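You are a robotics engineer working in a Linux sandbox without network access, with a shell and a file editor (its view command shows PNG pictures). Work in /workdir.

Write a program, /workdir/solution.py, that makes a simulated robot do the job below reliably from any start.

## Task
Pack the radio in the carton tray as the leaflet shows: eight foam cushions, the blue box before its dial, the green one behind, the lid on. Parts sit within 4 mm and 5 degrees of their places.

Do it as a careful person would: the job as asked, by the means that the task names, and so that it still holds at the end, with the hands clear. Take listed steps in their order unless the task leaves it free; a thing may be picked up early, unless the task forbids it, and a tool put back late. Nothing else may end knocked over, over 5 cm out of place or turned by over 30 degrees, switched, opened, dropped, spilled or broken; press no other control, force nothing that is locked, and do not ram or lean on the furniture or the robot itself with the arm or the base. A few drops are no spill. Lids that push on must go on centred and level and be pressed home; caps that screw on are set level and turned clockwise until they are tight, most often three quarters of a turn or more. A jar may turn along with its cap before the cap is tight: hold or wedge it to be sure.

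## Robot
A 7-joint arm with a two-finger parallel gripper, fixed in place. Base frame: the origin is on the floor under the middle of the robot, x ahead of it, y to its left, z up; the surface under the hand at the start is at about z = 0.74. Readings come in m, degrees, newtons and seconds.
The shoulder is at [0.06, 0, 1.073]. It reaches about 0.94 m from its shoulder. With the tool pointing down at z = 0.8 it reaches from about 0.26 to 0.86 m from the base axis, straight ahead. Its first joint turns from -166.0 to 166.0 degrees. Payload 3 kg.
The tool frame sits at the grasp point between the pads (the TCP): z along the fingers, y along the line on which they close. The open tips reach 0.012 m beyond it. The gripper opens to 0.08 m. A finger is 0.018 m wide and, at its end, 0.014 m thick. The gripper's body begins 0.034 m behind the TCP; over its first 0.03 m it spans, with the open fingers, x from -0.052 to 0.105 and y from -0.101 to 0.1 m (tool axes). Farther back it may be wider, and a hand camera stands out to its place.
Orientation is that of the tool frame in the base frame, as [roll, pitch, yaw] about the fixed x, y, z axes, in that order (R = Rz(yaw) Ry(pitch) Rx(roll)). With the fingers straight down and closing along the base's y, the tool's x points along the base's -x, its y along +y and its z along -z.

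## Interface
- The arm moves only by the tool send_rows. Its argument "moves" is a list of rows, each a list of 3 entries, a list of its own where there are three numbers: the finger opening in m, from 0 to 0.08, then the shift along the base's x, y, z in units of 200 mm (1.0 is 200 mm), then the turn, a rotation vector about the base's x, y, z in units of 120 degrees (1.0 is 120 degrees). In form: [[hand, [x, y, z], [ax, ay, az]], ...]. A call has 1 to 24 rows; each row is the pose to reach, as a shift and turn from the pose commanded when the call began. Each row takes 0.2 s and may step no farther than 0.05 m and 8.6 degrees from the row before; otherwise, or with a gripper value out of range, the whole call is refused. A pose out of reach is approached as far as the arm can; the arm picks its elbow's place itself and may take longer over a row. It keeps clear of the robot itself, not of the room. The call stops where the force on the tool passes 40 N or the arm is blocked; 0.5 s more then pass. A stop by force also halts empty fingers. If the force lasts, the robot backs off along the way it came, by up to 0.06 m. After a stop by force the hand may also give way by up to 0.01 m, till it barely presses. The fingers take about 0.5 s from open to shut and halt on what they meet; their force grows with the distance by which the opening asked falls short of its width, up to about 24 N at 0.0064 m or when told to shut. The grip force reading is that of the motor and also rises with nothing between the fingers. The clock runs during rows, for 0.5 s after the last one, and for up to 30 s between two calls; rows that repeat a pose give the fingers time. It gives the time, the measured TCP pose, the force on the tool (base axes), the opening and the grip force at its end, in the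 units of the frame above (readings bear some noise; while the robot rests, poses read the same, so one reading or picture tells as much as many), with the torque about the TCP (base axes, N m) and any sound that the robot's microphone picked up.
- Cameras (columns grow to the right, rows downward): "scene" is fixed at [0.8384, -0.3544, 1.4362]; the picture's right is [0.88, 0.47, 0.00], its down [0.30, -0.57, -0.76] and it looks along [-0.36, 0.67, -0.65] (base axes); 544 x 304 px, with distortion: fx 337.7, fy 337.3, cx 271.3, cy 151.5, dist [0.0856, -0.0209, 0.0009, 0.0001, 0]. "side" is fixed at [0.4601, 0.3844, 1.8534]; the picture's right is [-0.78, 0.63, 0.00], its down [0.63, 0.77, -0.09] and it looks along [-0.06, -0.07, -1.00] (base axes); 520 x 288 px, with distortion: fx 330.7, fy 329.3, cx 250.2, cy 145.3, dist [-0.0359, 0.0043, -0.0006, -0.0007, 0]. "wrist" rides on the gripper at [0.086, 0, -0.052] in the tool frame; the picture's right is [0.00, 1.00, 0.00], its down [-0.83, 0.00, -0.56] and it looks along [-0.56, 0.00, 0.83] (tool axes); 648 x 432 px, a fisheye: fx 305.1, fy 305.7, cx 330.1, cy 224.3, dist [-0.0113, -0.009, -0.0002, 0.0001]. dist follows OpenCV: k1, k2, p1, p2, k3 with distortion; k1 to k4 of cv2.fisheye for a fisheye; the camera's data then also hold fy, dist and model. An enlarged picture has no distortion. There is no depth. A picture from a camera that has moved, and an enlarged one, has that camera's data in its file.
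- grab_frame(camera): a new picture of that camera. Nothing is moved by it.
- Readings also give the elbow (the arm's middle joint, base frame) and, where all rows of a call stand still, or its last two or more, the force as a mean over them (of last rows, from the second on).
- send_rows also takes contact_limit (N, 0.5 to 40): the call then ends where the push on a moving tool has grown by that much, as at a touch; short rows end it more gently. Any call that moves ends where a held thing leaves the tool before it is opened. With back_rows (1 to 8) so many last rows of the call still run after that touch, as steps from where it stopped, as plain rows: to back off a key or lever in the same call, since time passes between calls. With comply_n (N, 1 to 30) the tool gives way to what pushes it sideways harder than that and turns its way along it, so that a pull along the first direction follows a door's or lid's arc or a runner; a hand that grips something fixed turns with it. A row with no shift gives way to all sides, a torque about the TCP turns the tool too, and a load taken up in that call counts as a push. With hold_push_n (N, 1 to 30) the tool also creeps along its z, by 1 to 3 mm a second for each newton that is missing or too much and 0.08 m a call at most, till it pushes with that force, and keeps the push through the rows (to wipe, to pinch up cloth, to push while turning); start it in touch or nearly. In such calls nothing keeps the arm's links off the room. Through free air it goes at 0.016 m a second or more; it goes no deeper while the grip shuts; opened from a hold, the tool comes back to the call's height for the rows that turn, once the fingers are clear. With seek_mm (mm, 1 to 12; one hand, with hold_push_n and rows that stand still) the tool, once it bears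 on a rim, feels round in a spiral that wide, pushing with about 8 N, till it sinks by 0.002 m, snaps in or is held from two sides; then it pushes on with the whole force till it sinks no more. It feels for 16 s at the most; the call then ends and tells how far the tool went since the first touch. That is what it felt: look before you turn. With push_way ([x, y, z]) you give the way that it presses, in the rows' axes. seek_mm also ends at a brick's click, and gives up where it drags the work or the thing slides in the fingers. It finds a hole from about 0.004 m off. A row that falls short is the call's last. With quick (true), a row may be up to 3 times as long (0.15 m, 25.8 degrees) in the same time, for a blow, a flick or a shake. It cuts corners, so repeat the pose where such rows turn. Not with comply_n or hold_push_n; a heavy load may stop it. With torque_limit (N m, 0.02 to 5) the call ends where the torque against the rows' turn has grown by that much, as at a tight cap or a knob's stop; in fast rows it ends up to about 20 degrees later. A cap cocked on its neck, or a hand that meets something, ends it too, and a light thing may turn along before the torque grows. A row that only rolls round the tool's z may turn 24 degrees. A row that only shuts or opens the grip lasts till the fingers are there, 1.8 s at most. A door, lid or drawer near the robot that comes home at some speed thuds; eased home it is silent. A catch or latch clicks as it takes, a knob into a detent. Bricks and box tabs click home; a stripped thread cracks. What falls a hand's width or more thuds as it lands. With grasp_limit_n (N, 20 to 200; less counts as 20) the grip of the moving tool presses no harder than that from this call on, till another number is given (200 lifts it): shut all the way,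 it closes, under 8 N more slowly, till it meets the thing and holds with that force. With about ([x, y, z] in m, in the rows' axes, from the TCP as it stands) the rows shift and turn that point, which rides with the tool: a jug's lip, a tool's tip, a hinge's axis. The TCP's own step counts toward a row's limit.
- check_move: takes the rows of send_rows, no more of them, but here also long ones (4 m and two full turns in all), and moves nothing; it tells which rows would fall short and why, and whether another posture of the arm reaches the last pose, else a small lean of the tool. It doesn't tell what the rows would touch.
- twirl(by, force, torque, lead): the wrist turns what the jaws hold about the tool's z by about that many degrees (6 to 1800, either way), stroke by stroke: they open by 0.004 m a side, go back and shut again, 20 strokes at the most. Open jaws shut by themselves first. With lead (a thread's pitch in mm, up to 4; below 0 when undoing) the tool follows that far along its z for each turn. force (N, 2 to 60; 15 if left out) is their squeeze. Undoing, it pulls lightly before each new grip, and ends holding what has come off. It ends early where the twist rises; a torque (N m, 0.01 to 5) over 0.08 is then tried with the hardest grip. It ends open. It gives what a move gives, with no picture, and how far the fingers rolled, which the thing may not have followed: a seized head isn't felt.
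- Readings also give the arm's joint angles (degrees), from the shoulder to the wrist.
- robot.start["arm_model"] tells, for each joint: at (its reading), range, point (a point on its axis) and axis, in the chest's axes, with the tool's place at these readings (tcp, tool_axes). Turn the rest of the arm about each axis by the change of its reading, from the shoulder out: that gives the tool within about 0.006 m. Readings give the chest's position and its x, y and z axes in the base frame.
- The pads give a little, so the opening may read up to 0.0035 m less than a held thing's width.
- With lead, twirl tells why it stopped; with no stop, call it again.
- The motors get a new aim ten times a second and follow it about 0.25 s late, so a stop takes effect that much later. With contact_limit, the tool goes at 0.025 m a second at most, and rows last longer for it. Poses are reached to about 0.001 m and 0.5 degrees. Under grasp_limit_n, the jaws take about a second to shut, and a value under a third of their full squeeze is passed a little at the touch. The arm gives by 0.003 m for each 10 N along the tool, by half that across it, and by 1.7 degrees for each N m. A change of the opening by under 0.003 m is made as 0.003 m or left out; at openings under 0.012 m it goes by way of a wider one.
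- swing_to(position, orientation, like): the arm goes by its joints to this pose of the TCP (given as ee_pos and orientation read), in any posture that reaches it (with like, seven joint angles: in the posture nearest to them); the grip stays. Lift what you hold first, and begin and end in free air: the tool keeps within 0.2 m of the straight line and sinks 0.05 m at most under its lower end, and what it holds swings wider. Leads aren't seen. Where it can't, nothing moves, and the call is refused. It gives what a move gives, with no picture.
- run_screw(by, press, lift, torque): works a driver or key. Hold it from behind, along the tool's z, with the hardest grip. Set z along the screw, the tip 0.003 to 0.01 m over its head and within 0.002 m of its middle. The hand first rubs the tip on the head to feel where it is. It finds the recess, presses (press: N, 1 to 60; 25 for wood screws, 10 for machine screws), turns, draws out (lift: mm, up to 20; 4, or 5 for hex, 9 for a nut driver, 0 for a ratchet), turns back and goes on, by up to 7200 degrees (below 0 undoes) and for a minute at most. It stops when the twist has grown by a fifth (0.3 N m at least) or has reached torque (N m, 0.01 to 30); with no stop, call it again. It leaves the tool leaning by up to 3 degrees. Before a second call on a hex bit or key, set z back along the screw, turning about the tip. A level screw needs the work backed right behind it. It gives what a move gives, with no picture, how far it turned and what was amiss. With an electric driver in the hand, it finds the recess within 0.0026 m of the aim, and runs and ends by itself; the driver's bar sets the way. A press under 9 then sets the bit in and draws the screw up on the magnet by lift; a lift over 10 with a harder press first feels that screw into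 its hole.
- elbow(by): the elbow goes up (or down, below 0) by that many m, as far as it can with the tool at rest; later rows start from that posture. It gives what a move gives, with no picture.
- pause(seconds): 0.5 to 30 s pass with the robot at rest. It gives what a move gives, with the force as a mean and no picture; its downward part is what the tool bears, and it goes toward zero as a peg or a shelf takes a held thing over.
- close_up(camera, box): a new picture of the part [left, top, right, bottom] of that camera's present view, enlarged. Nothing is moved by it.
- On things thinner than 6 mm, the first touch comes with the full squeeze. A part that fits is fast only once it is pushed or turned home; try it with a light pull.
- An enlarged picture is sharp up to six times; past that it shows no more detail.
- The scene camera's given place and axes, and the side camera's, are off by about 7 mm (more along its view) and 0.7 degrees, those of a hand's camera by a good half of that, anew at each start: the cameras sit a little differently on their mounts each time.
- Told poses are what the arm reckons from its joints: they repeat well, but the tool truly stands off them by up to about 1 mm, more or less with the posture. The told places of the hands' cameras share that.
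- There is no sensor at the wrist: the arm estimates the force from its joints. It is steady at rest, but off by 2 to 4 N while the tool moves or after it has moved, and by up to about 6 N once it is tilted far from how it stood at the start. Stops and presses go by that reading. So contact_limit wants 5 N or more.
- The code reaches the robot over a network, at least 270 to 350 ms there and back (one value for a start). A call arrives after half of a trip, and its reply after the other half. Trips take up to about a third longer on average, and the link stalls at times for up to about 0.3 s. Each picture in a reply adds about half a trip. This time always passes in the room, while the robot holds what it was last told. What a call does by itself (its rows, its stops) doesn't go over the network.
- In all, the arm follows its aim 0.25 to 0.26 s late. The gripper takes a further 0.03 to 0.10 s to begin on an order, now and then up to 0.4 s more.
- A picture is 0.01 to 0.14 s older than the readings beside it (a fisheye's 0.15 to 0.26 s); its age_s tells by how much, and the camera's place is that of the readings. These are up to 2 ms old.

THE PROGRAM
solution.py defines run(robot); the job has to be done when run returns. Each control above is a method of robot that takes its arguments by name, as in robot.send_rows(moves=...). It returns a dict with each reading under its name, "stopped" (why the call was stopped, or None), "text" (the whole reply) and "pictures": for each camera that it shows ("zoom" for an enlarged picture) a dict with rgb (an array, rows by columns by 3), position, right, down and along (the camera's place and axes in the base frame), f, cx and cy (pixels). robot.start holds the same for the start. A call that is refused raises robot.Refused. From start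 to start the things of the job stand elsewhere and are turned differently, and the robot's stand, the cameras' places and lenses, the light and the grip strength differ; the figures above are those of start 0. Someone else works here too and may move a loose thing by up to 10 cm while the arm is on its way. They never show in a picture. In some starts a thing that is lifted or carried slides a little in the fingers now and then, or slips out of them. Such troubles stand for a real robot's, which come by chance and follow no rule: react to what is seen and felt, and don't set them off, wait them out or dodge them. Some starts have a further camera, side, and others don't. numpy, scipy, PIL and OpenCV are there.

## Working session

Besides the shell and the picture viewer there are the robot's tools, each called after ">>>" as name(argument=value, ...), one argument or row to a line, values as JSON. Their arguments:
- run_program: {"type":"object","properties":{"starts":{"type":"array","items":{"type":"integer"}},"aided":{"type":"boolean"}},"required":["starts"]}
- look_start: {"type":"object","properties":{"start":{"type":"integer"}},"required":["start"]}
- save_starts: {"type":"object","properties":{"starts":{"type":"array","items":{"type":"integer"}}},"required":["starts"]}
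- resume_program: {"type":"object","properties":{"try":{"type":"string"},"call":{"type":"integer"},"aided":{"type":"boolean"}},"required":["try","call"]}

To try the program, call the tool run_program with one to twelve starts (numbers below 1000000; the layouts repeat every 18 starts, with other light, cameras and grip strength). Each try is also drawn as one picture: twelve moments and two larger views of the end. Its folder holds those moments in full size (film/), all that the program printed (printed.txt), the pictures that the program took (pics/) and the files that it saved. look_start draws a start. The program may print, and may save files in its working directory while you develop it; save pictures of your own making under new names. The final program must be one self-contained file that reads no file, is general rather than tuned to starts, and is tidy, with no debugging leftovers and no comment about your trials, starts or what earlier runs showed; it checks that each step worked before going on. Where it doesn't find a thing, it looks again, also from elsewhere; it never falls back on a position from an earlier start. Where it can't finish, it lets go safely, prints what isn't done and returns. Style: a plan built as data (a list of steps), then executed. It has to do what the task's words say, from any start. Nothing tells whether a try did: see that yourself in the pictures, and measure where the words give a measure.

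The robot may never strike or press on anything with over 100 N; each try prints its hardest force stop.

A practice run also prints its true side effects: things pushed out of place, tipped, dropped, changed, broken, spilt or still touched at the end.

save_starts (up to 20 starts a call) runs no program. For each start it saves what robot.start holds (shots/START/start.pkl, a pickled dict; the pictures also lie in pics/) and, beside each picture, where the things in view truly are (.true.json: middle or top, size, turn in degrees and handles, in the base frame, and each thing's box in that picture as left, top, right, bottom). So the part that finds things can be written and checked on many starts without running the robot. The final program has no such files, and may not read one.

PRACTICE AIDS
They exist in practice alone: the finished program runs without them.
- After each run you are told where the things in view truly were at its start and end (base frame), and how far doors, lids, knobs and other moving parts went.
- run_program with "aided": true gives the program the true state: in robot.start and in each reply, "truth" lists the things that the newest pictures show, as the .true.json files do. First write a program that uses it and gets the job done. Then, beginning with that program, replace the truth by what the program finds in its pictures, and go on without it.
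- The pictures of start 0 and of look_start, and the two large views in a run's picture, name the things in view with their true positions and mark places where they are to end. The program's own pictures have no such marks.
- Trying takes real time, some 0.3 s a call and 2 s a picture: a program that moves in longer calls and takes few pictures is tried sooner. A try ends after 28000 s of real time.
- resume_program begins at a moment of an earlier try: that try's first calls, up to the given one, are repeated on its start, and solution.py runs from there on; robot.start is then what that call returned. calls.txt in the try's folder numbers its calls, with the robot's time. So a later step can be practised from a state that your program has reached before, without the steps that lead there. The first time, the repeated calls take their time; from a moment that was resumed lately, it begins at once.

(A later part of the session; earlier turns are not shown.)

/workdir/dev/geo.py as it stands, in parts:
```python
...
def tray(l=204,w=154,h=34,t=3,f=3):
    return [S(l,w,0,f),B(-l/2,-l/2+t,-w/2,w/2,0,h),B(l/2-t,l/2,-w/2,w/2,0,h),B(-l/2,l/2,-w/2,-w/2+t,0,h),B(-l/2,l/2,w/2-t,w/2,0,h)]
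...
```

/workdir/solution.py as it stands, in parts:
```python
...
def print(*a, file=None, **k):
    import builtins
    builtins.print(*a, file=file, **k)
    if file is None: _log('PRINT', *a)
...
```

View /workdir/v/a.png

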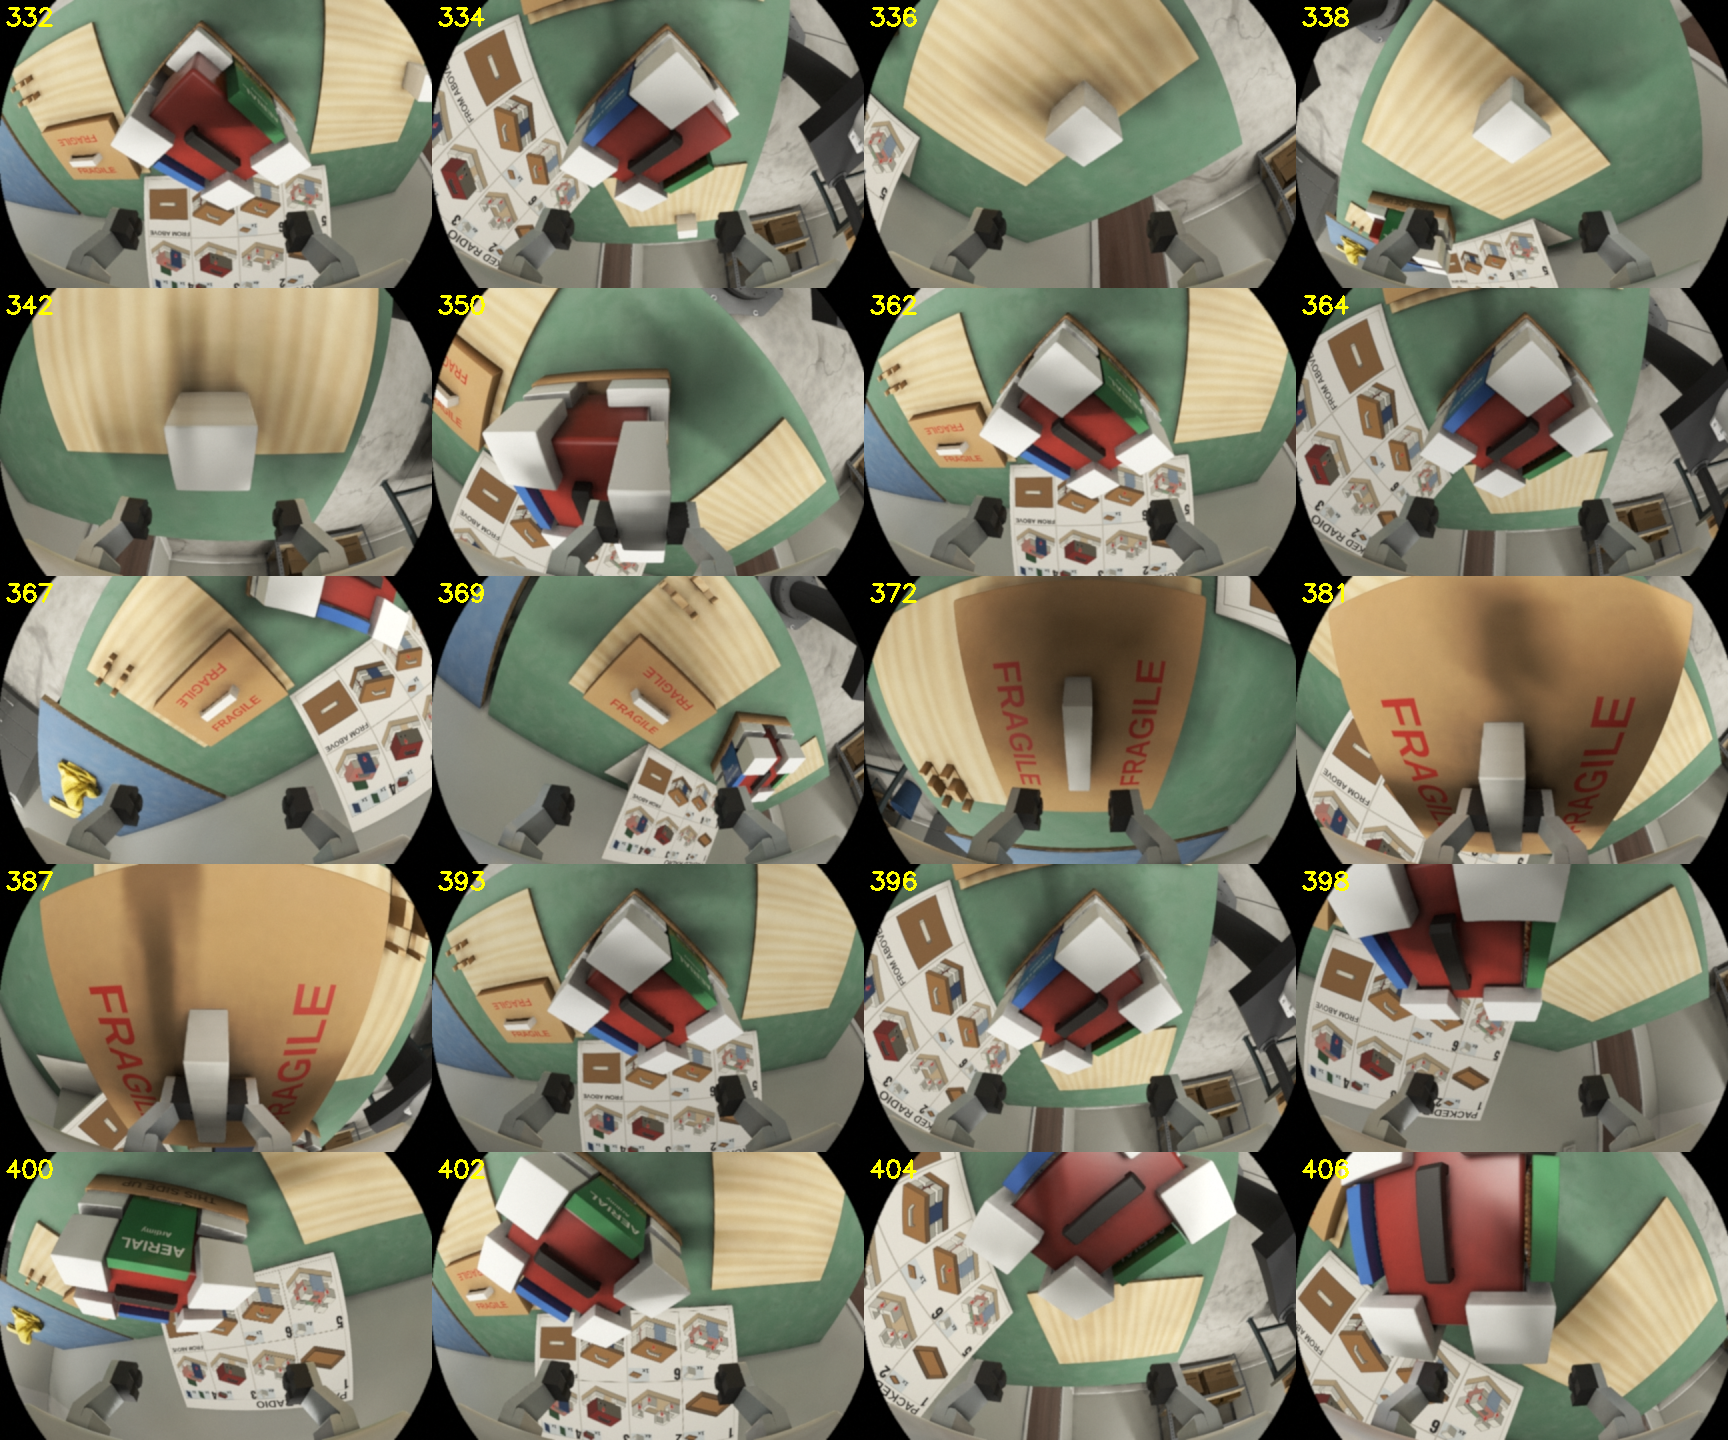

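```bash
cd /workdir && python - <<'E'
import cv2,glob,numpy as np,os
fs=sorted(glob.glob('runs/047_start1008/pics/*_wrist.png'))
sel=fs[-22:-2]
ims=[]
for f in sel:
    im=cv2.resize(cv2.imread(f),(432,288),interpolation=cv2.INTER_AREA); cv2.putText(im,os.path.basename(f)[:3],(5,25),0,0.8,(0,255,255),2); ims.append(im)
cv2.imwrite('v/a.png',np.vstack([np.hstack(ims[i:i+4]) for i in range(0,20,4)]))
E
```

```text
(no output)
```

View /workdir/v/a.png

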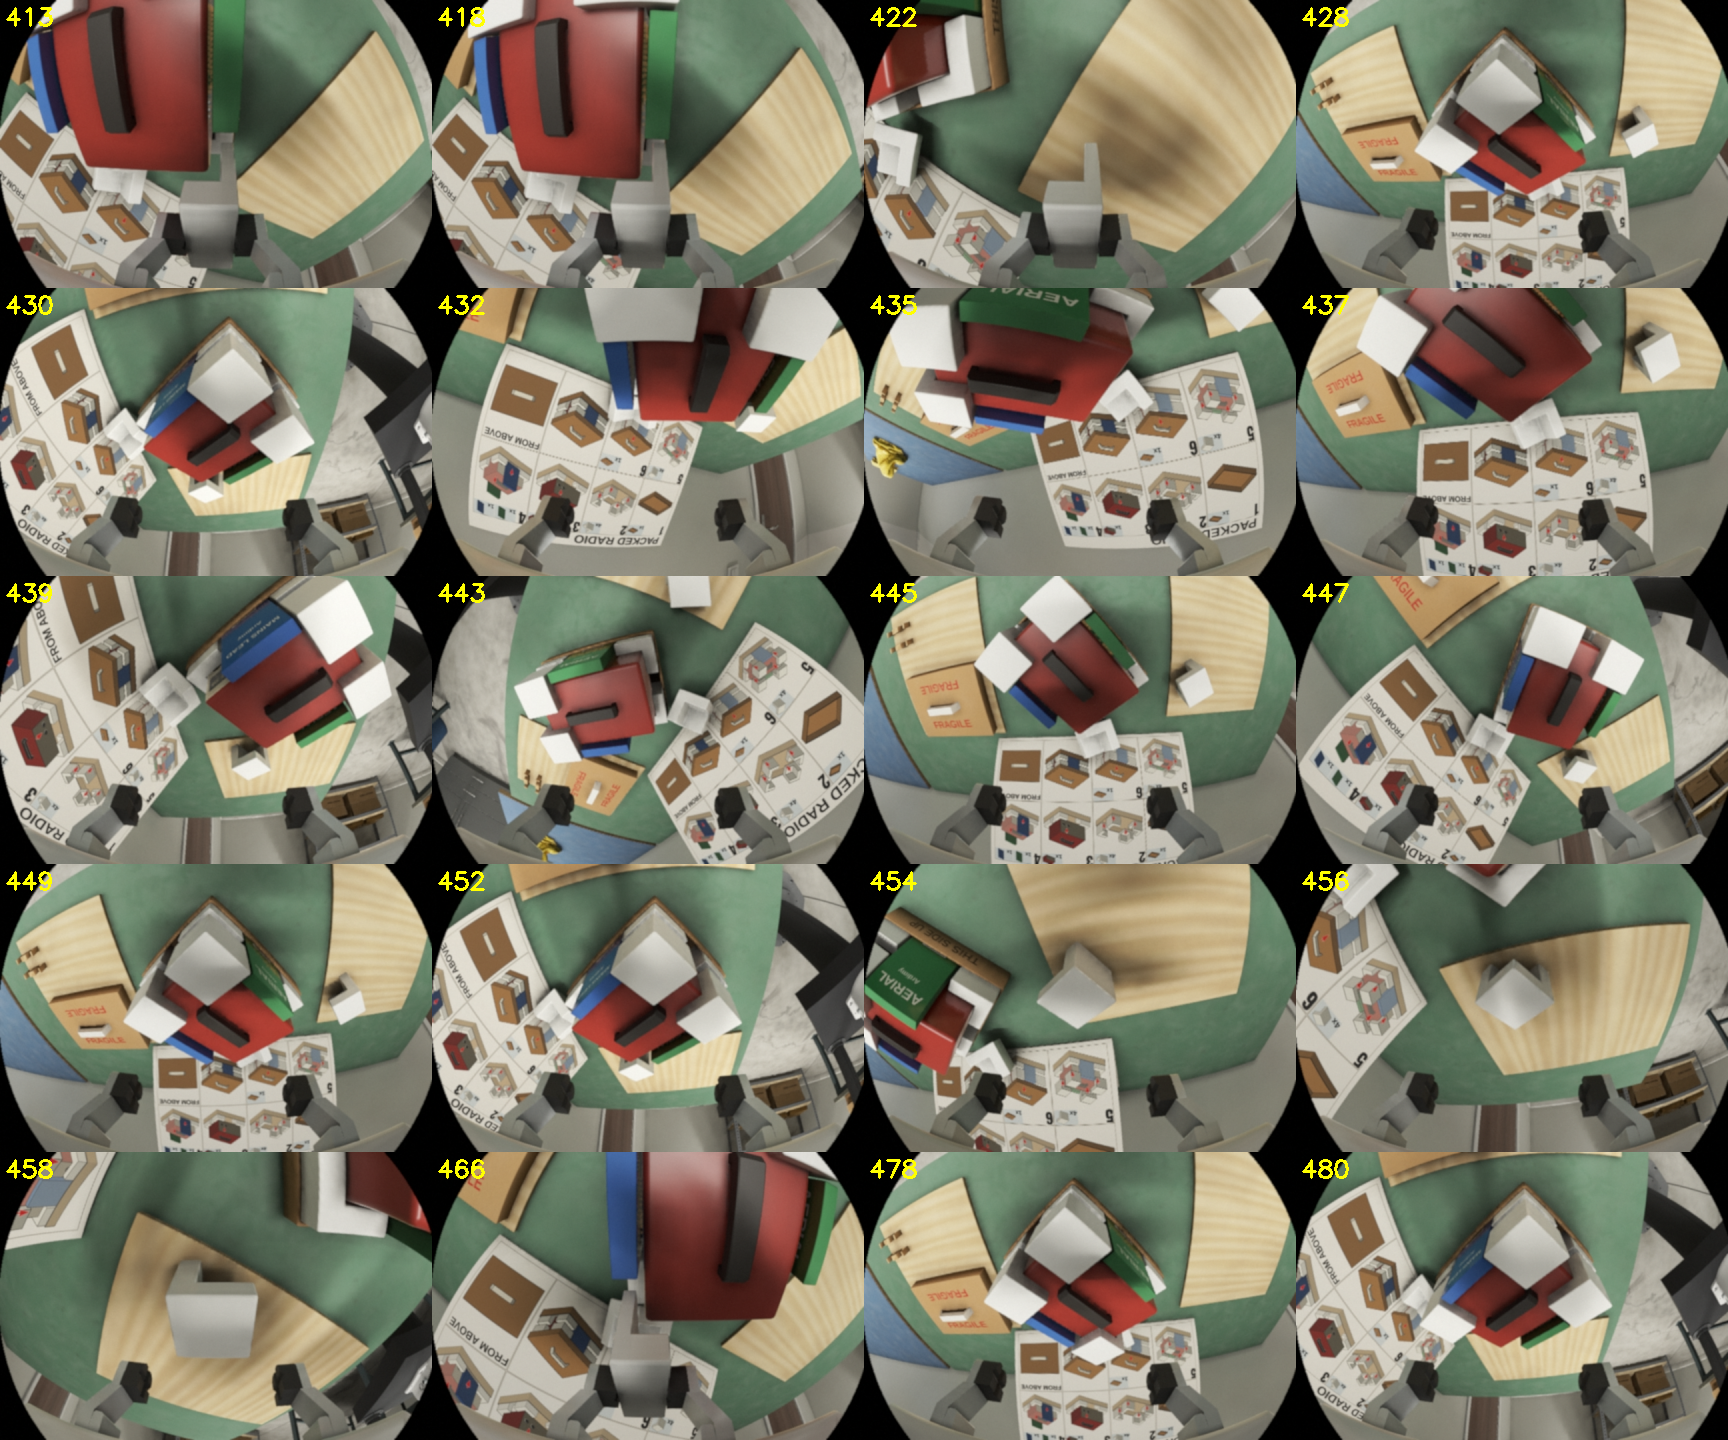

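```bash
cd /workdir && cat > dev/probe.py <<'E'
import numpy as np, cv2
def run(robot):
    T={}
    for cam in ('scene','wrist','side'):
        try: r=robot.grab_frame(camera=cam)
        except Exception: continue
        for x in r.get('truth') or []: T[x['name'],tuple(np.round(x['centre'],3))]=x
    T=list(T.values()); tray=[x for x in T if 'tray' in x['name']][0]
    a=np.radians(tray['yaw']); R=np.array([[np.cos(a),np.sin(a)],[-np.sin(a),np.cos(a)]])
    print('tray',tray['centre'],tray['yaw'],'F',r.get('contact_force'),'ee',r.get('ee_pos'),r.get('orientation'))
    for x in T:
        if 'board' in x['name'] or 'leaflet' in x['name']: continue
        print(x['name'][:10],np.round(np.r_[R@(np.array(x['centre'][:2])-tray['centre'][:2]),x['centre'][2]]*1000,1),round((x['yaw']-tray['yaw']+45)%90-45,1),x['tilt'])
E
cp dev/probe.py solution.py
```

```text
(no output)
```

>>> resume_program(
  try="047_start1008",
  call=336,
  aided=true,
)

```text
start 1008: the program ran to its end; ended at 792 s after 3 calls; force stops 0; side effects: radio cap is still touched; picture: runs/049_start1008/film.png
truly, at the start (base frame, m): shallow carton tray middle [0.51, 0.381, 0.757], turned 83.0 degrees; foam cushion cap middle [0.125, 0.545, 0.777], turned -43.0 degrees; foam cushion cap middle [0.192, 0.483, 0.777], turned 47.0 degrees; foam cushion cap middle [0.26, 0.421, 0.777], turned 137.0 degrees; foam cushion cap middle [0.328, 0.494, 0.777], turned -133.0 degrees; foam cushion cap middle [0.26, 0.556, 0.777], turned 179.0 degrees; foam cushion cap middle [0.193, 0.619, 0.777], turned -87.0 degrees; foam cushion cap middle [0.328, 0.63, 0.777], turned 5.0 degrees; foam cushion cap middle [0.396, 0.567, 0.777], turned 91.0 degrees; red table radio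 middle [0.565, 0.143, 0.802], turned 37.0 degrees; blue lead box middle [0.682, 0.042, 0.811], turned 44.0 degrees; green aerial box middle [0.712, 0.01, 0.811], turned 44.0 degrees; carton lid with a handle middle [0.757, 0.224, 0.773], turned -46.0 degrees; board for foam cushions middle [0.274, 0.571, 0.744], turned -43.0 degrees
truly, at the end (base frame, m): shallow carton tray middle [0.508, 0.38, 0.757], turned 83.0 degrees; foam cushion cap middle [0.455, 0.315, 0.772], turned -7.0 degrees; foam cushion cap middle [0.546, 0.304, 0.772], turned 83.0 degrees; foam cushion cap middle [0.456, 0.316, 0.842], turned 180.0 degrees; foam cushion cap middle [0.545, 0.305, 0.842], turned 179.0 degrees; red table radio middle [0.509, 0.38, 0.815], turned 83.0 degrees; carton lid with a handle middle [0.509, 0.379, 0.913], turned 83.0 degrees; leaflet for the packed radio middle [0.694, 0.586, 0.873], turned -46.0 degrees; board for the radio middle [0.71, 0.165, 0.755], turned -46.0 degrees; board for foam cushions middle [0.273, 0.572, 0.744], turned -43.0 degrees
tray [0.508, 0.38, 0.757] 83.0 F None ee None None
shallow ca [  0.   0. 757.] 0.0 0
foam cushi [-71.   44.7 772. ] 0.0 0
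foam cushi [ 70.9  46.  772. ] 0.0 0
foam cushi [ 71.1 -45.7 772. ] 1.0 0
foam cushi [-70.8 -47.  772. ] 0.0 0
foam cushi [ 71.  45. 842.] 18.0 90
foam cushi [-69.9  43.8 842. ] 7.0 90
foam cushi [ 71.1 -45.7 842. ] 15.0 90
foam cushi [-69.9 -45.9 842. ] 6.0 90
red table  [ 1.00e-01 -1.00e+00  8.15e+02] 0.0 0
blue lead  [ -1.  -65.6 804. ] 0.0 0
green aeri [ -0.9  64.4 804. ] 0.0 0
carton lid [-9.00e-01 -1.10e+00  9.13e+02] 0.0 0
```

>>> resume_program(
  try="047_start1008",
  call=337,
  aided=true,
)

```text
start 1008: the program ran to its end; ended at 795 s after 3 calls; force stops 0; side effects: radio cap is still touched; picture: runs/050_start1008/film.png
truly, at the start (base frame, m): shallow carton tray middle [0.51, 0.381, 0.757], turned 83.0 degrees; foam cushion cap middle [0.125, 0.545, 0.777], turned -43.0 degrees; foam cushion cap middle [0.192, 0.483, 0.777], turned 47.0 degrees; foam cushion cap middle [0.26, 0.421, 0.777], turned 137.0 degrees; foam cushion cap middle [0.328, 0.494, 0.777], turned -133.0 degrees; foam cushion cap middle [0.26, 0.556, 0.777], turned 179.0 degrees; foam cushion cap middle [0.193, 0.619, 0.777], turned -87.0 degrees; foam cushion cap middle [0.328, 0.63, 0.777], turned 5.0 degrees; foam cushion cap middle [0.396, 0.567, 0.777], turned 91.0 degrees; red table radio middle [0.565, 0.143, 0.802], turned 37.0 degrees; blue lead box middle [0.682, 0.042, 0.811], turned 44.0 degrees; green aerial box middle [0.712, 0.01, 0.811], turned 44.0 degrees; carton lid with a handle middle [0.757, 0.224, 0.773], turned -46.0 degrees; board for foam cushions middle [0.274, 0.571, 0.744], turned -43.0 degrees
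truly, at the end (base frame, m): shallow carton tray middle [0.508, 0.38, 0.757], turned 83.0 degrees; foam cushion cap middle [0.455, 0.315, 0.772], turned -7.0 degrees; foam cushion cap middle [0.546, 0.304, 0.772], turned 83.0 degrees; foam cushion cap middle [0.456, 0.316, 0.842], turned -170.0 degrees; foam cushion cap middle [0.545, 0.305, 0.842], turned 166.0 degrees; red table radio middle [0.509, 0.38, 0.815], turned 83.0 degrees; carton lid with a handle middle [0.509, 0.381, 0.887], turned 83.0 degrees; leaflet for the packed radio middle [0.694, 0.586, 0.873], turned -46.0 degrees; board for the radio middle [0.71, 0.165, 0.755], turned -46.0 degrees; board for foam cushions middle [0.273, 0.572, 0.744], turned -43.0 degrees
tray [0.508, 0.38, 0.757] 83.0 F None ee None None
shallow ca [  0.   0. 757.] 0.0 0
foam cushi [-71.   44.7 772. ] 0.0 0
foam cushi [-70.8 -47.  772. ] 0.0 0
foam cushi [-69.9  43.8 842. ] 17.0 90
foam cushi [-69.9 -45.9 842. ] -7.0 90
red table  [ 1.00e-01 -1.00e+00  8.15e+02] 0.0 0
carton lid [ 1.00e-01 -1.00e+00  8.87e+02] 0.0 3
carton lid [  1.1  -0.9 887. ] 0.0 3
```

```bash
cd /workdir/runs && for r in 0[2-4]*_start*; do [ -f $r/log.txt ] && awk -v r=$r '/STEP/{s=$0} s~/ lid$/ && / lower /{printf "%s %s\n", r, $0}' $r/log.txt; done | cut -c1-130 | tail -75
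```

```text
021_start6 [301 627s] lower True [-0.8  1.   1.3][ 0.2 -0.   0. ] [-0.3 -1.   2. ]
021_start8 [298 629s] lower True [ 0.3 -0.4  1.2][-0.1 -0.1  0.1] [0.6 0.4 1. ]
022_start10 [252 537s] lower True [0.  0.1 1.8][ 0.  -0.  -0.1] [-1.1  0.8  2.3]
022_start11 [255 545s] lower True [-0.3  0.1  1. ][-0.1  0.1 -0. ] [1.4 1.  1.3]
022_start12 [264 579s] lower True [-0.1 -0.5  1.5][-0.2 -0.2 -0.1] [-1.  -1.4 -1.5]
022_start14 [276 594s] lower True [0.2 0.2 1.5][ 0.  -0.1  0.1] [-1.1  0.3  2.7]
022_start17 [271 578s] lower True [0.1 0.7 1.5][ 0.2  0.  -0.3] [-1.4 -0.5  1.5]
022_start20 [254 559s] lower True [-0.1 -1.   1.3][-0.4  0.1 -0.3] [ 0.6 -0.9  0.5]
022_start21 [254 552s] lower True [ 0.1 -0.1  1.4][ 0.  -0.2 -0.2] [-1.5 -0.3 -0.1]
022_start23 [249 542s] lower True [-0.3  0.   1.6][-0.   0.1  0.1] [-0.3 -1.6  1.7]
022_start24 [266 568s] lower True [-0.   0.3  1.3][-0.2 -0.1 -0.2] [-0.6 -1.1  3. ]
022_start9 [280 614s] lower True [-0.7  0.3  1.3][-0.  -0.  -0.1] [-1.4  0.7  1.9]
024_start12 [340 816s] lower True [-0.1 -0.4  3.5][-0.1  0.1 -0.3] [-1.8 -0.2 -0.6]
024_start13 [522 1216s] lower True [-0.7 -0.   3.7][ 0.1 -0.1 -0.1] [-0.9  0.4  2.6]
024_start16 [383 903s] lower True [ 0.6 -0.3  3.8][0.1 0.  0.1] [-0.8 -0.1  0.5]
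024_start7 [376 888s] lower True [0.5 0.1 3.5][-0.2  0.2 -0.3] [0.  0.3 0.7]
024_start9 [349 831s] lower True [0.3 0.5 3.5][ 0.1 -0.2  0.2] [-0.6  0.4  0.1]
028_start10 [338 781s] lower True [-0.1  0.5  3.6][-0.2 -0.1 -0. ] [-1.2 -0.8  3.3]
029_start22 [323 757s] lower True [-0.6  1.1  3.5][-0.1  0.2  0.2] [2.3 0.6 2.8]
029_start25 [350 815s] lower True [0.5 0.5 3.7][ 0.1 -0.  -0.2] [-1.1 -1.2  1.6]
029_start27 [408 917s] lower True [0.2 0.1 3.3][-0.3  0.1 -0. ] [-1.1 -0.5  2.3]
029_start29 [355 793s] lower True [-0.9  0.6  4. ][ 0.2 -0.   0. ] [0.7 1.3 1.7]
029_start33 [374 851s] lower True [0.2 0.6 4.1][0.3 0.1 0.1] [-0.3 -0.1  1. ]
029_start34 [370 881s] lower False [-0.6  0.3 44.1][ 0.1 -0.1 -0.1] [ 0.   1.1 -0.7]
029_start38 [361 822s] lower True [-0.3  0.4  2.7][-0.2  0.1  0.2] [-2.   0.7  3.6]
030_start34 [44 920s] lower True [-0.8 -0.1  3.5][-0.   0.2  0. ] [0.3 0.4 1.1]
031_start36 [387 897s] lower True [-0.1 -0.   3.6][-0.1 -0.  -0.1] [2.5 0.9 1.7]
031_start37 [327 746s] lower True [0.7 0.6 3.5][ 0.2 -0.1 -0.2] [0.1 1.2 0.9]
031_start39 [336 767s] lower True [-0.  -0.4  3.5][ 0.2  0.2 -0.1] [-1.   0.6  1.3]
031_start40 [345 826s] lower True [ 0.1 -0.1  4.1][-0.3  0.  -0.2] [0.7 0.1 0.1]
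031_start41 [367 841s] lower True [ 0.8 -0.3  3.9][-0.2  0.1 -0.2] [ 0.7 -0.2  1.6]
031_start42 [331 769s] lower True [-0.2  0.   3.8][0.1 0.  0. ] [ 1.2 -1.1  1.3]
031_start43 [369 863s] lower True [-0.4 -0.4  3.9][ 0.1 -0.  -0.2] [-1.  -2.5  2.6]
031_start44 [372 854s] lower True [-0.   0.2  3.6][-0.1  0.1 -0.2] [-0.1 -0.7  1.3]
031_start45 [432 1054s] lower True [0.3 0.  3.6][0.1 0.1 0.2] [1.8 0.9 1.9]
031_start46 [379 924s] lower True [-0.3  0.4  3.7][-0.2 -0.  -0.3] [-0.3 -0.4  0.1]
031_start47 [356 798s] lower True [0.3 0.2 3.5][-0.1  0.1  0.1] [ 0.9 -0.6  1. ]
031_start48 [325 729s] lower True [-0.6 -0.1  3.8][0.1 0.  0.1] [-1.1  0.3  1.8]
034_start49 [478 1157s] lower True [-0.4  0.3  3.6][ 0.2 -0.1 -0.1] [0.3 0.4 1.4]
034_start50 [588 1430s] lower True [ 0.2 -0.8  4.2][-0.1 -0.3 -0. ] [ 0.5  1.4 -2.3]
034_start51 [384 908s] lower True [-0.1  0.3  4. ][ 0.2  0.1 -0. ] [0.6 1.3 1.6]
034_start54 [384 924s] lower True [ 0.6 -0.2  4.3][ 0.2 -0.1 -0.3] [ 1.1 -1.5  1.8]
037_start52 [120 1191s] lower True [-1.2 -0.3  3.8][-0.1 -0.  -0.3] [2.2 0.6 2.6]
039_start57 [430 1033s] lower True [-0.6 -0.5  3.8][-0.1  0.1  0.3] [ 0.1 -0.9 -0.1]
039_start61 [497 1255s] lower True [ 0.3 -0.1  3.7][-0.2  0.1 -0.1] [1.  0.1 2.5]
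043_start62 [443 1066s] lower True [-0.7 -0.2  3.6][ 0.2  0.1 -0.1] [ 3.   0.  -0.2]
043_start63 [340 821s] lower True [-0.4 -0.   3.7][0.2 0.1 0.1] [1.4 1.8 0.6]
043_start64 [359 848s] lower True [0.1 0.5 3.5][0.1 0.  0.2] [ 0.6 -0.9  1.3]
043_start65 [392 919s] lower True [0.2 0.4 3.7][-0.2 -0.  -0.2] [-0.8  1.4  1.7]
043_start66 [394 957s] lower True [-0.2 -0.3  3.6][ 0.  -0.1 -0.3] [-0.8 -0.2  2.4]
043_start67 [330 805s] lower True [-0.4 -0.9  4.2][-0.1 -0.1 -0.3] [0.  0.7 0.2]
043_start68 [326 785s] lower True [-0.1 -0.2  3.4][ 0.   0.2 -0. ] [-0.9  0.5  1.2]
043_start69 [357 862s] lower True [-0.3  0.8  4. ][ 0.2 -0.  -0.1] [ 0.2 -0.2 -0.9]
043_start70 [368 888s] lower True [0.1 0.2 3.9][-0.   0.1  0. ] [ 0.4 -0.7  0.3]
043_start71 [330 802s] lower False [ 0.1 -0.7 44.7][-0.2 -0.1 -0. ] [-0.5 -0.6 -1.6]
043_start71 [391 949s] lower True [ 0.  -0.3  3.5][-0.1 -0.   0.1] [-1.3  0.6  0.9]
043_start72 [341 830s] lower True [-0.2 -1.2  3.8][-0.1  0.   0.1] [ 1.4 -0.5  1.9]
043_start73 [356 854s] lower True [0.2 0.5 3.7][ 0.  -0.1  0.1] [0.1 2.2 0.5]
044_start74 [514 1299s] lower True [-0.2  0.4  3.8][ 0.   0.1 -0.2] [ 0.9 -1.4  0.8]
044_start75 [566 1505s] lower True [ 0.5 -0.4  3.6][-0.1 -0.2  0.1] [-0.6  1.3 -0.3]
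044_start76 [412 1014s] lower True [0.3 0.  3.3][-0.   0.  -0.1] [-0.8 -0.1  2.3]
044_start77 [449 1091s] lower True [0.5 0.5 3.5][-0.  -0.1 -0. ] [ 1.2 -0.7  0.8]
044_start79 [597 1603s] lower True [ 0.3 -0.4  3.5][0.2 0.2 0.2] [-1.2 -1.6  2. ]
044_start80 [531 1391s] lower True [ 0.6 -0.1  3.6][-0.1 -0.1 -0.3] [-0.4 -1.8  1.4]
044_start81 [479 1171s] lower True [0.4 0.7 3.3][ 0.   0.  -0.2] [ 0.2 -0.6  1.9]
045_start82 [487 1228s] lower True [-0.1  0.4  3.7][-0.2 -0.1  0. ] [-0.2  0.   0.5]
045_start83 [427 984s] lower True [0.2 0.4 3.7][-0.   0.  -0.1] [-0.3  0.4  1. ]
045_start84 [492 1204s] lower True [-0.4 -0.1  3.9][ 0.  -0.1 -0. ] [-0.3 -0.7  3.8]
045_start85 [580 1415s] lower True [-0.1  0.6  3.7][ 0.1 -0.   0.1] [-2.4 -2.5  2.9]
045_start86 [545 1335s] lower True [ 0.3 -0.5  3.7][-0.1  0.1  0. ] [-1.6  1.3  1.6]
045_start88 [491 1228s] lower True [ 0.1 -0.6  3.6][-0.1  0.1  0.2] [0.1 0.3 1.9]
046_start87 [262 1356s] lower True [-0.1  0.4  3.7][-0.1 -0.   0. ] [-0.5 -0.4  0.8]
048_start1004 [416 1053s] lower True [ 0.2 -1.1  3.8][ 0.1 -0.1  0. ] [1.5 0.7 1.1]
048_start1008 [337 802s] lower True [-0.3 -0.7  3.5][-0.1  0.2  0.4] [0.1 0.9 2. ]
048_start1011 [335 776s] lower True [ 0.1 -0.1  3.7][ 0.   0.3 -0.1] [0.9 1.8 1.8]
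```

```bash
cd /workdir/runs && sed -n 170,186p 048_start1008/log.txt | cut -c1-220; sed -n 48,55p 048_start1008/calls.txt; for r in 0[2-4]*_start*; do [ -f $r/log.txt ] && awk -v r=$r '/STEP/{s=$0} /passed its limit/{print r, s, $0}' $r/log.txt; done | sed 's/the force on the tool passed its limit//; s/(the readings are from after the stop)//' | cut -c1-200
```

```text
[35 101s] skew [ 4.4 -1.2 -2. ] [ 0.2  0.  -0.3]
[35 101s] STEP 2 low cushion 1
[39 111s]   v17+18 inspect lowx1 0.72/405 moved [ 2.1 -3.9  1.2][0.3 0.6 0.9] vs [-0.5 -0.6 -0. ] yaw 0.4 tilt 0.7/0
[39 111s]   v17+18 inspect lowx1 0.72/405 moved [ 0.2 -0.1  0. ][0.1 0.1 0.1] vs [-0.4 -0.6 -0. ] yaw 0.5 tilt 0.2/0
[39 111s] CHOOSE low (-71, -46, 3.7, 0) ((10, -19, 38), 'head 119 pitch 10')
[42 121s]   v19 pick lowx1 0.86/132 moved [ 0.1 -0.5  0.3][ 0.  -0.1 -0. ] vs [-0.8 -0.3  0.3] yaw 0.5 tilt 0.1/0
[45 127s] fingers 0 -> 7.4 F [-1.2 -0.1  1.7]
[50 137s]   v20 see_held lowx1 0.84/107 moved [ 0.2 -0.8  0. ][0.6 0.1 0.7] 
[50 137s]   v20 see_group trayx1 0.92/141 moved [0.5 0.2 0.2][-0.   0.1 -0.2] vs [-0.6 -0.1 -0. ] yaw -0.0 tilt 0.1/0
[51 139s]   err [ 0.2 -0.3 -0. ] [-0.1 -0.1 -0.2]
[52 142s] STOP row 2: the force on the tool passed its limit at 40 N (the readings are from after the stop) [566.1 316.5 796.3] F [-0.4, 2.8, 1.0] w 0.0074
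[52 142s]   err [-0.2 -0.2  2.2] [-0.1 -0.1 -0.2]
[52 142s] lower True [-0.3  0.1  2.2][-0.1  0.1 -0.2] [-0.4  2.8  1. ]
[59 156s]   v21+22 see_group trayx2 0.81/721 moved [-2.6 -0.7 -0.3][-0.2  0.  -0.1] vs [-0.2 -0.8 -0.5] yaw -0.1 tilt 0.2/0
[59 156s]   v21+22 is_seated lowx1 0.71/244 moved [ 0.2 -0.1  0.1][ 0.  -0.1  0.2] vs [-0.2 -0.8 -0.2] yaw 0.1 tilt 0.1/0
[59 156s] STEP 3 low cushion 2
[63 166s]   v23+24 inspect lowx1 0.71/405 moved [2.7 4.3 4. ][-0.7 -0.  -0.2] vs [-0.3 -1.5  0.1] yaw 0.6 tilt 0.8/0
48 135.7 s send_rows
49 137.1 s send_rows
50 137.5 s grab_frame
51 139.1 s send_rows
52 141.8 s send_rows
53 143.4 s send_rows
54 144.7 s send_rows
55 146.3 s send_rows
022_start24 [30 87s] STEP 1 low cushion 1 [38 104s] send_rows STOP row 1:  at 40 N  [267.1 562.6 800.1] F [0.2, -1.0, -1.0] T [0.08, 0.14, 0.03] w 0.0077 []
028_start4 [148 453s] STEP 5 low cushion 2 [162 490s] STOP row 9:  at 40 N  [539.8 587.7 845.5] F [1.1, 0.3, 2.9] w 0.0082
028_start4 [148 453s] STEP 5 low cushion 2 [164 492s] STOP row 2:  at 40 N  [539.5 586.9 842.2] F [1.2, 2.1, 4.0] w 0.0078
028_start4 [180 520s] STEP 6 low cushion 2 [191 545s] STOP row 11:  at 40 N  [543.1 583.1 849.4] F [2.0, 0.6, 0.4] w 0.0078
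028_start6 [689 1928s] STEP 23 high cushion 2 [700 1956s] STOP row 14:  at 40 N  [417.9 283.7 922.1] F [0.1, -1.1, 2.0] w 0.0245
028_start8 [139 425s] STEP 4 low cushion 1 [151 454s] STOP row 19:  at 40 N  [661.5 301.2 843.2] F [0.0, 0.7, 1.1] w 0.0085
028_start8 [139 425s] STEP 4 low cushion 1 [158 463s] STOP row 2:  at 40 N  [658.3 302.2 825.2] F [0.6, 1.5, 1.6] w 0.0085
028_start8 [170 488s] STEP 5 low cushion 1 [191 528s] STOP row 1:  at 40 N  [658.3 301.2 821.5] F [1.8, -0.1, 1.8] w 0.0085
034_start52 [436 1105s] STEP 18 green box [443 1121s] STOP row 2:  at 40 N  [577.  348.1 916.1] F [0.4, -1.8, 4.7] w 0.0269
034_start52 [450 1136s] STEP 19 green box [457 1154s] STOP row 2:  at 40 N  [578.4 350.7 913.2] F [0.9, -0.1, 2.6] w 0.0269
034_start52 [464 1168s] STEP 20 green box [471 1186s] STOP row 2:  at 40 N  [587.  359.2 912.7] F [1.5, 0.2, 4.5] w 0.0266
043_start68 [282 678s] STEP 13 high cushion 4 [300 722s] STOP row 2:  at 40 N  [526.5 353.5 869.3] F [-1.6, -1.0, 4.5] w 0.038
045_start89 [136 330s] STEP 6 low cushion 4 [145 352s] STOP row 1:  at 40 N  [102.3 713.7 799.2] F [-0.4, 0.8, 1.8] w 0.0079
048_start1008 [35 101s] STEP 2 low cushion 1 [52 142s] STOP row 2:  at 40 N  [566.1 316.5 796.3] F [-0.4, 2.8, 1.0] w 0.0074
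```

```bash
cd /workdir && for s in 1005 1009 1010 1006 1004; do echo -n "$s: "; awk '{t=$2; if (NR>1 && t-p>12) printf "gap@%d(%.0fs) ", $1, t-p; p=t} $4=="swing_to"{printf "sw%d ", $1}' runs/047_start$s/calls.txt; echo; done; python - <<'E'
import cv2,glob,numpy as np,os
rows=[]
for s in (1005,1009,1010,1006,1004):
    fs=sorted(glob.glob(f'runs/047_start{s}/pics/*_wrist.png')); print(s,len(fs))
E
```

```text
1005: sw2 sw4 sw6 sw8 sw10 sw12 gap@14(32s) sw14 sw16 sw18 sw20 sw22 sw24 sw26 sw28 
1009: sw2 sw4 sw6 sw8 sw10 sw12 gap@14(34s) sw398 
1010: sw2 sw4 sw6 sw8 sw10 sw12 gap@14(35s) 
1006: sw2 sw4 sw6 sw8 sw10 sw12 gap@14(35s) gap@212(16s) 
1004: sw2 sw4 sw6 sw8 sw10 sw12 gap@14(36s) gap@176(12s) 
1005 114
1009 105
1010 112
1006 102
1004 103
```

>>> resume_program(
  try="047_start1008",
  call=359,
  aided=true,
)

```text
start 1008: the program ran to its end; ended at 849 s after 3 calls; force stops 0; side effects: none; picture: runs/051_start1008/film.png
truly, at the start (base frame, m): shallow carton tray middle [0.51, 0.381, 0.757], turned 83.0 degrees; foam cushion cap middle [0.125, 0.545, 0.777], turned -43.0 degrees; foam cushion cap middle [0.192, 0.483, 0.777], turned 47.0 degrees; foam cushion cap middle [0.26, 0.421, 0.777], turned 137.0 degrees; foam cushion cap middle [0.328, 0.494, 0.777], turned -133.0 degrees; foam cushion cap middle [0.26, 0.556, 0.777], turned 179.0 degrees; foam cushion cap middle [0.193, 0.619, 0.777], turned -87.0 degrees; foam cushion cap middle [0.328, 0.63, 0.777], turned 5.0 degrees; foam cushion cap middle [0.396, 0.567, 0.777], turned 91.0 degrees; red table radio middle [0.565, 0.143, 0.802], turned 37.0 degrees; blue lead box middle [0.682, 0.042, 0.811], turned 44.0 degrees; green aerial box middle [0.712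, 0.01, 0.811], turned 44.0 degrees; carton lid with a handle middle [0.757, 0.224, 0.773], turned -46.0 degrees; board for foam cushions middle [0.274, 0.571, 0.744], turned -43.0 degrees
truly, at the end (base frame, m): shallow carton tray middle [0.508, 0.38, 0.757], turned 83.0 degrees; foam cushion cap middle [0.455, 0.315, 0.772], turned -7.0 degrees; foam cushion cap middle [0.471, 0.456, 0.772], turned -97.0 degrees; foam cushion cap middle [0.546, 0.304, 0.772], turned 83.0 degrees; foam cushion cap middle [0.472, 0.458, 0.842], turned -97.0 degrees; foam cushion cap middle [0.456, 0.316, 0.842], turned -170.0 degrees; foam cushion cap middle [0.563, 0.448, 0.843], turned -97.0 degrees; foam cushion cap middle [0.545, 0.305, 0.842], turned 166.0 degrees; red table radio middle [0.509, 0.38, 0.815], turned 83.0 degrees; blue lead box middle [0.573, 0.371, 0.804], turned 83.0 degrees; green aerial box middle [0.444, 0.387, 0.804], turned 83.0 degrees; carton lid with a handle middle [0.756, 0.223, 0.773], turned 134.0 degrees; leaflet for the packed radio middle [0.694, 0.586, 0.873], turned -46.0 degrees; board for foam cushions middle [0.273, 0.572, 0.744], turned -43.0 degrees; board for the radio middle [0.71, 0.165, 0.755], turned -46.0 degrees
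tray [0.508, 0.38, 0.757] 83.0 F None ee None None
shallow ca [  0.   0. 757.] 0.0 0
foam cushi [-71.   44.7 772. ] 0.0 0
foam cushi [ 70.9  46.  772. ] 0.0 0
foam cushi [-70.8 -47.  772. ] 0.0 0
foam cushi [ 73.   45.2 842. ] 0.0 83
foam cushi [-69.9  43.8 842. ] 17.0 90
foam cushi [ 74.2 -46.3 843. ] 0.0 90
foam cushi [-69.9 -45.9 842. ] -7.0 90
red table  [ 1.00e-01 -1.00e+00  8.15e+02] 0.0 0
blue lead  [ -1.  -65.6 804. ] 0.0 0
green aeri [ -0.9  64.4 804. ] 0.0 0
carton lid [-125.6 -265.3  773. ] -39.0 0
```

```bash
cd /workdir && python - <<'E'
import cv2,numpy as np
a=[cv2.resize(cv2.imread(f'runs/047_start1008/pics/{n}_wrist.png'),None,fx=1.25,fy=1.25,interpolation=cv2.INTER_CUBIC) for n in (398,402,404,406)]
cv2.imwrite('v/a.png',np.vstack([np.hstack(a[:2]),np.hstack(a[2:])]))
E
```

```text
(no output)
```

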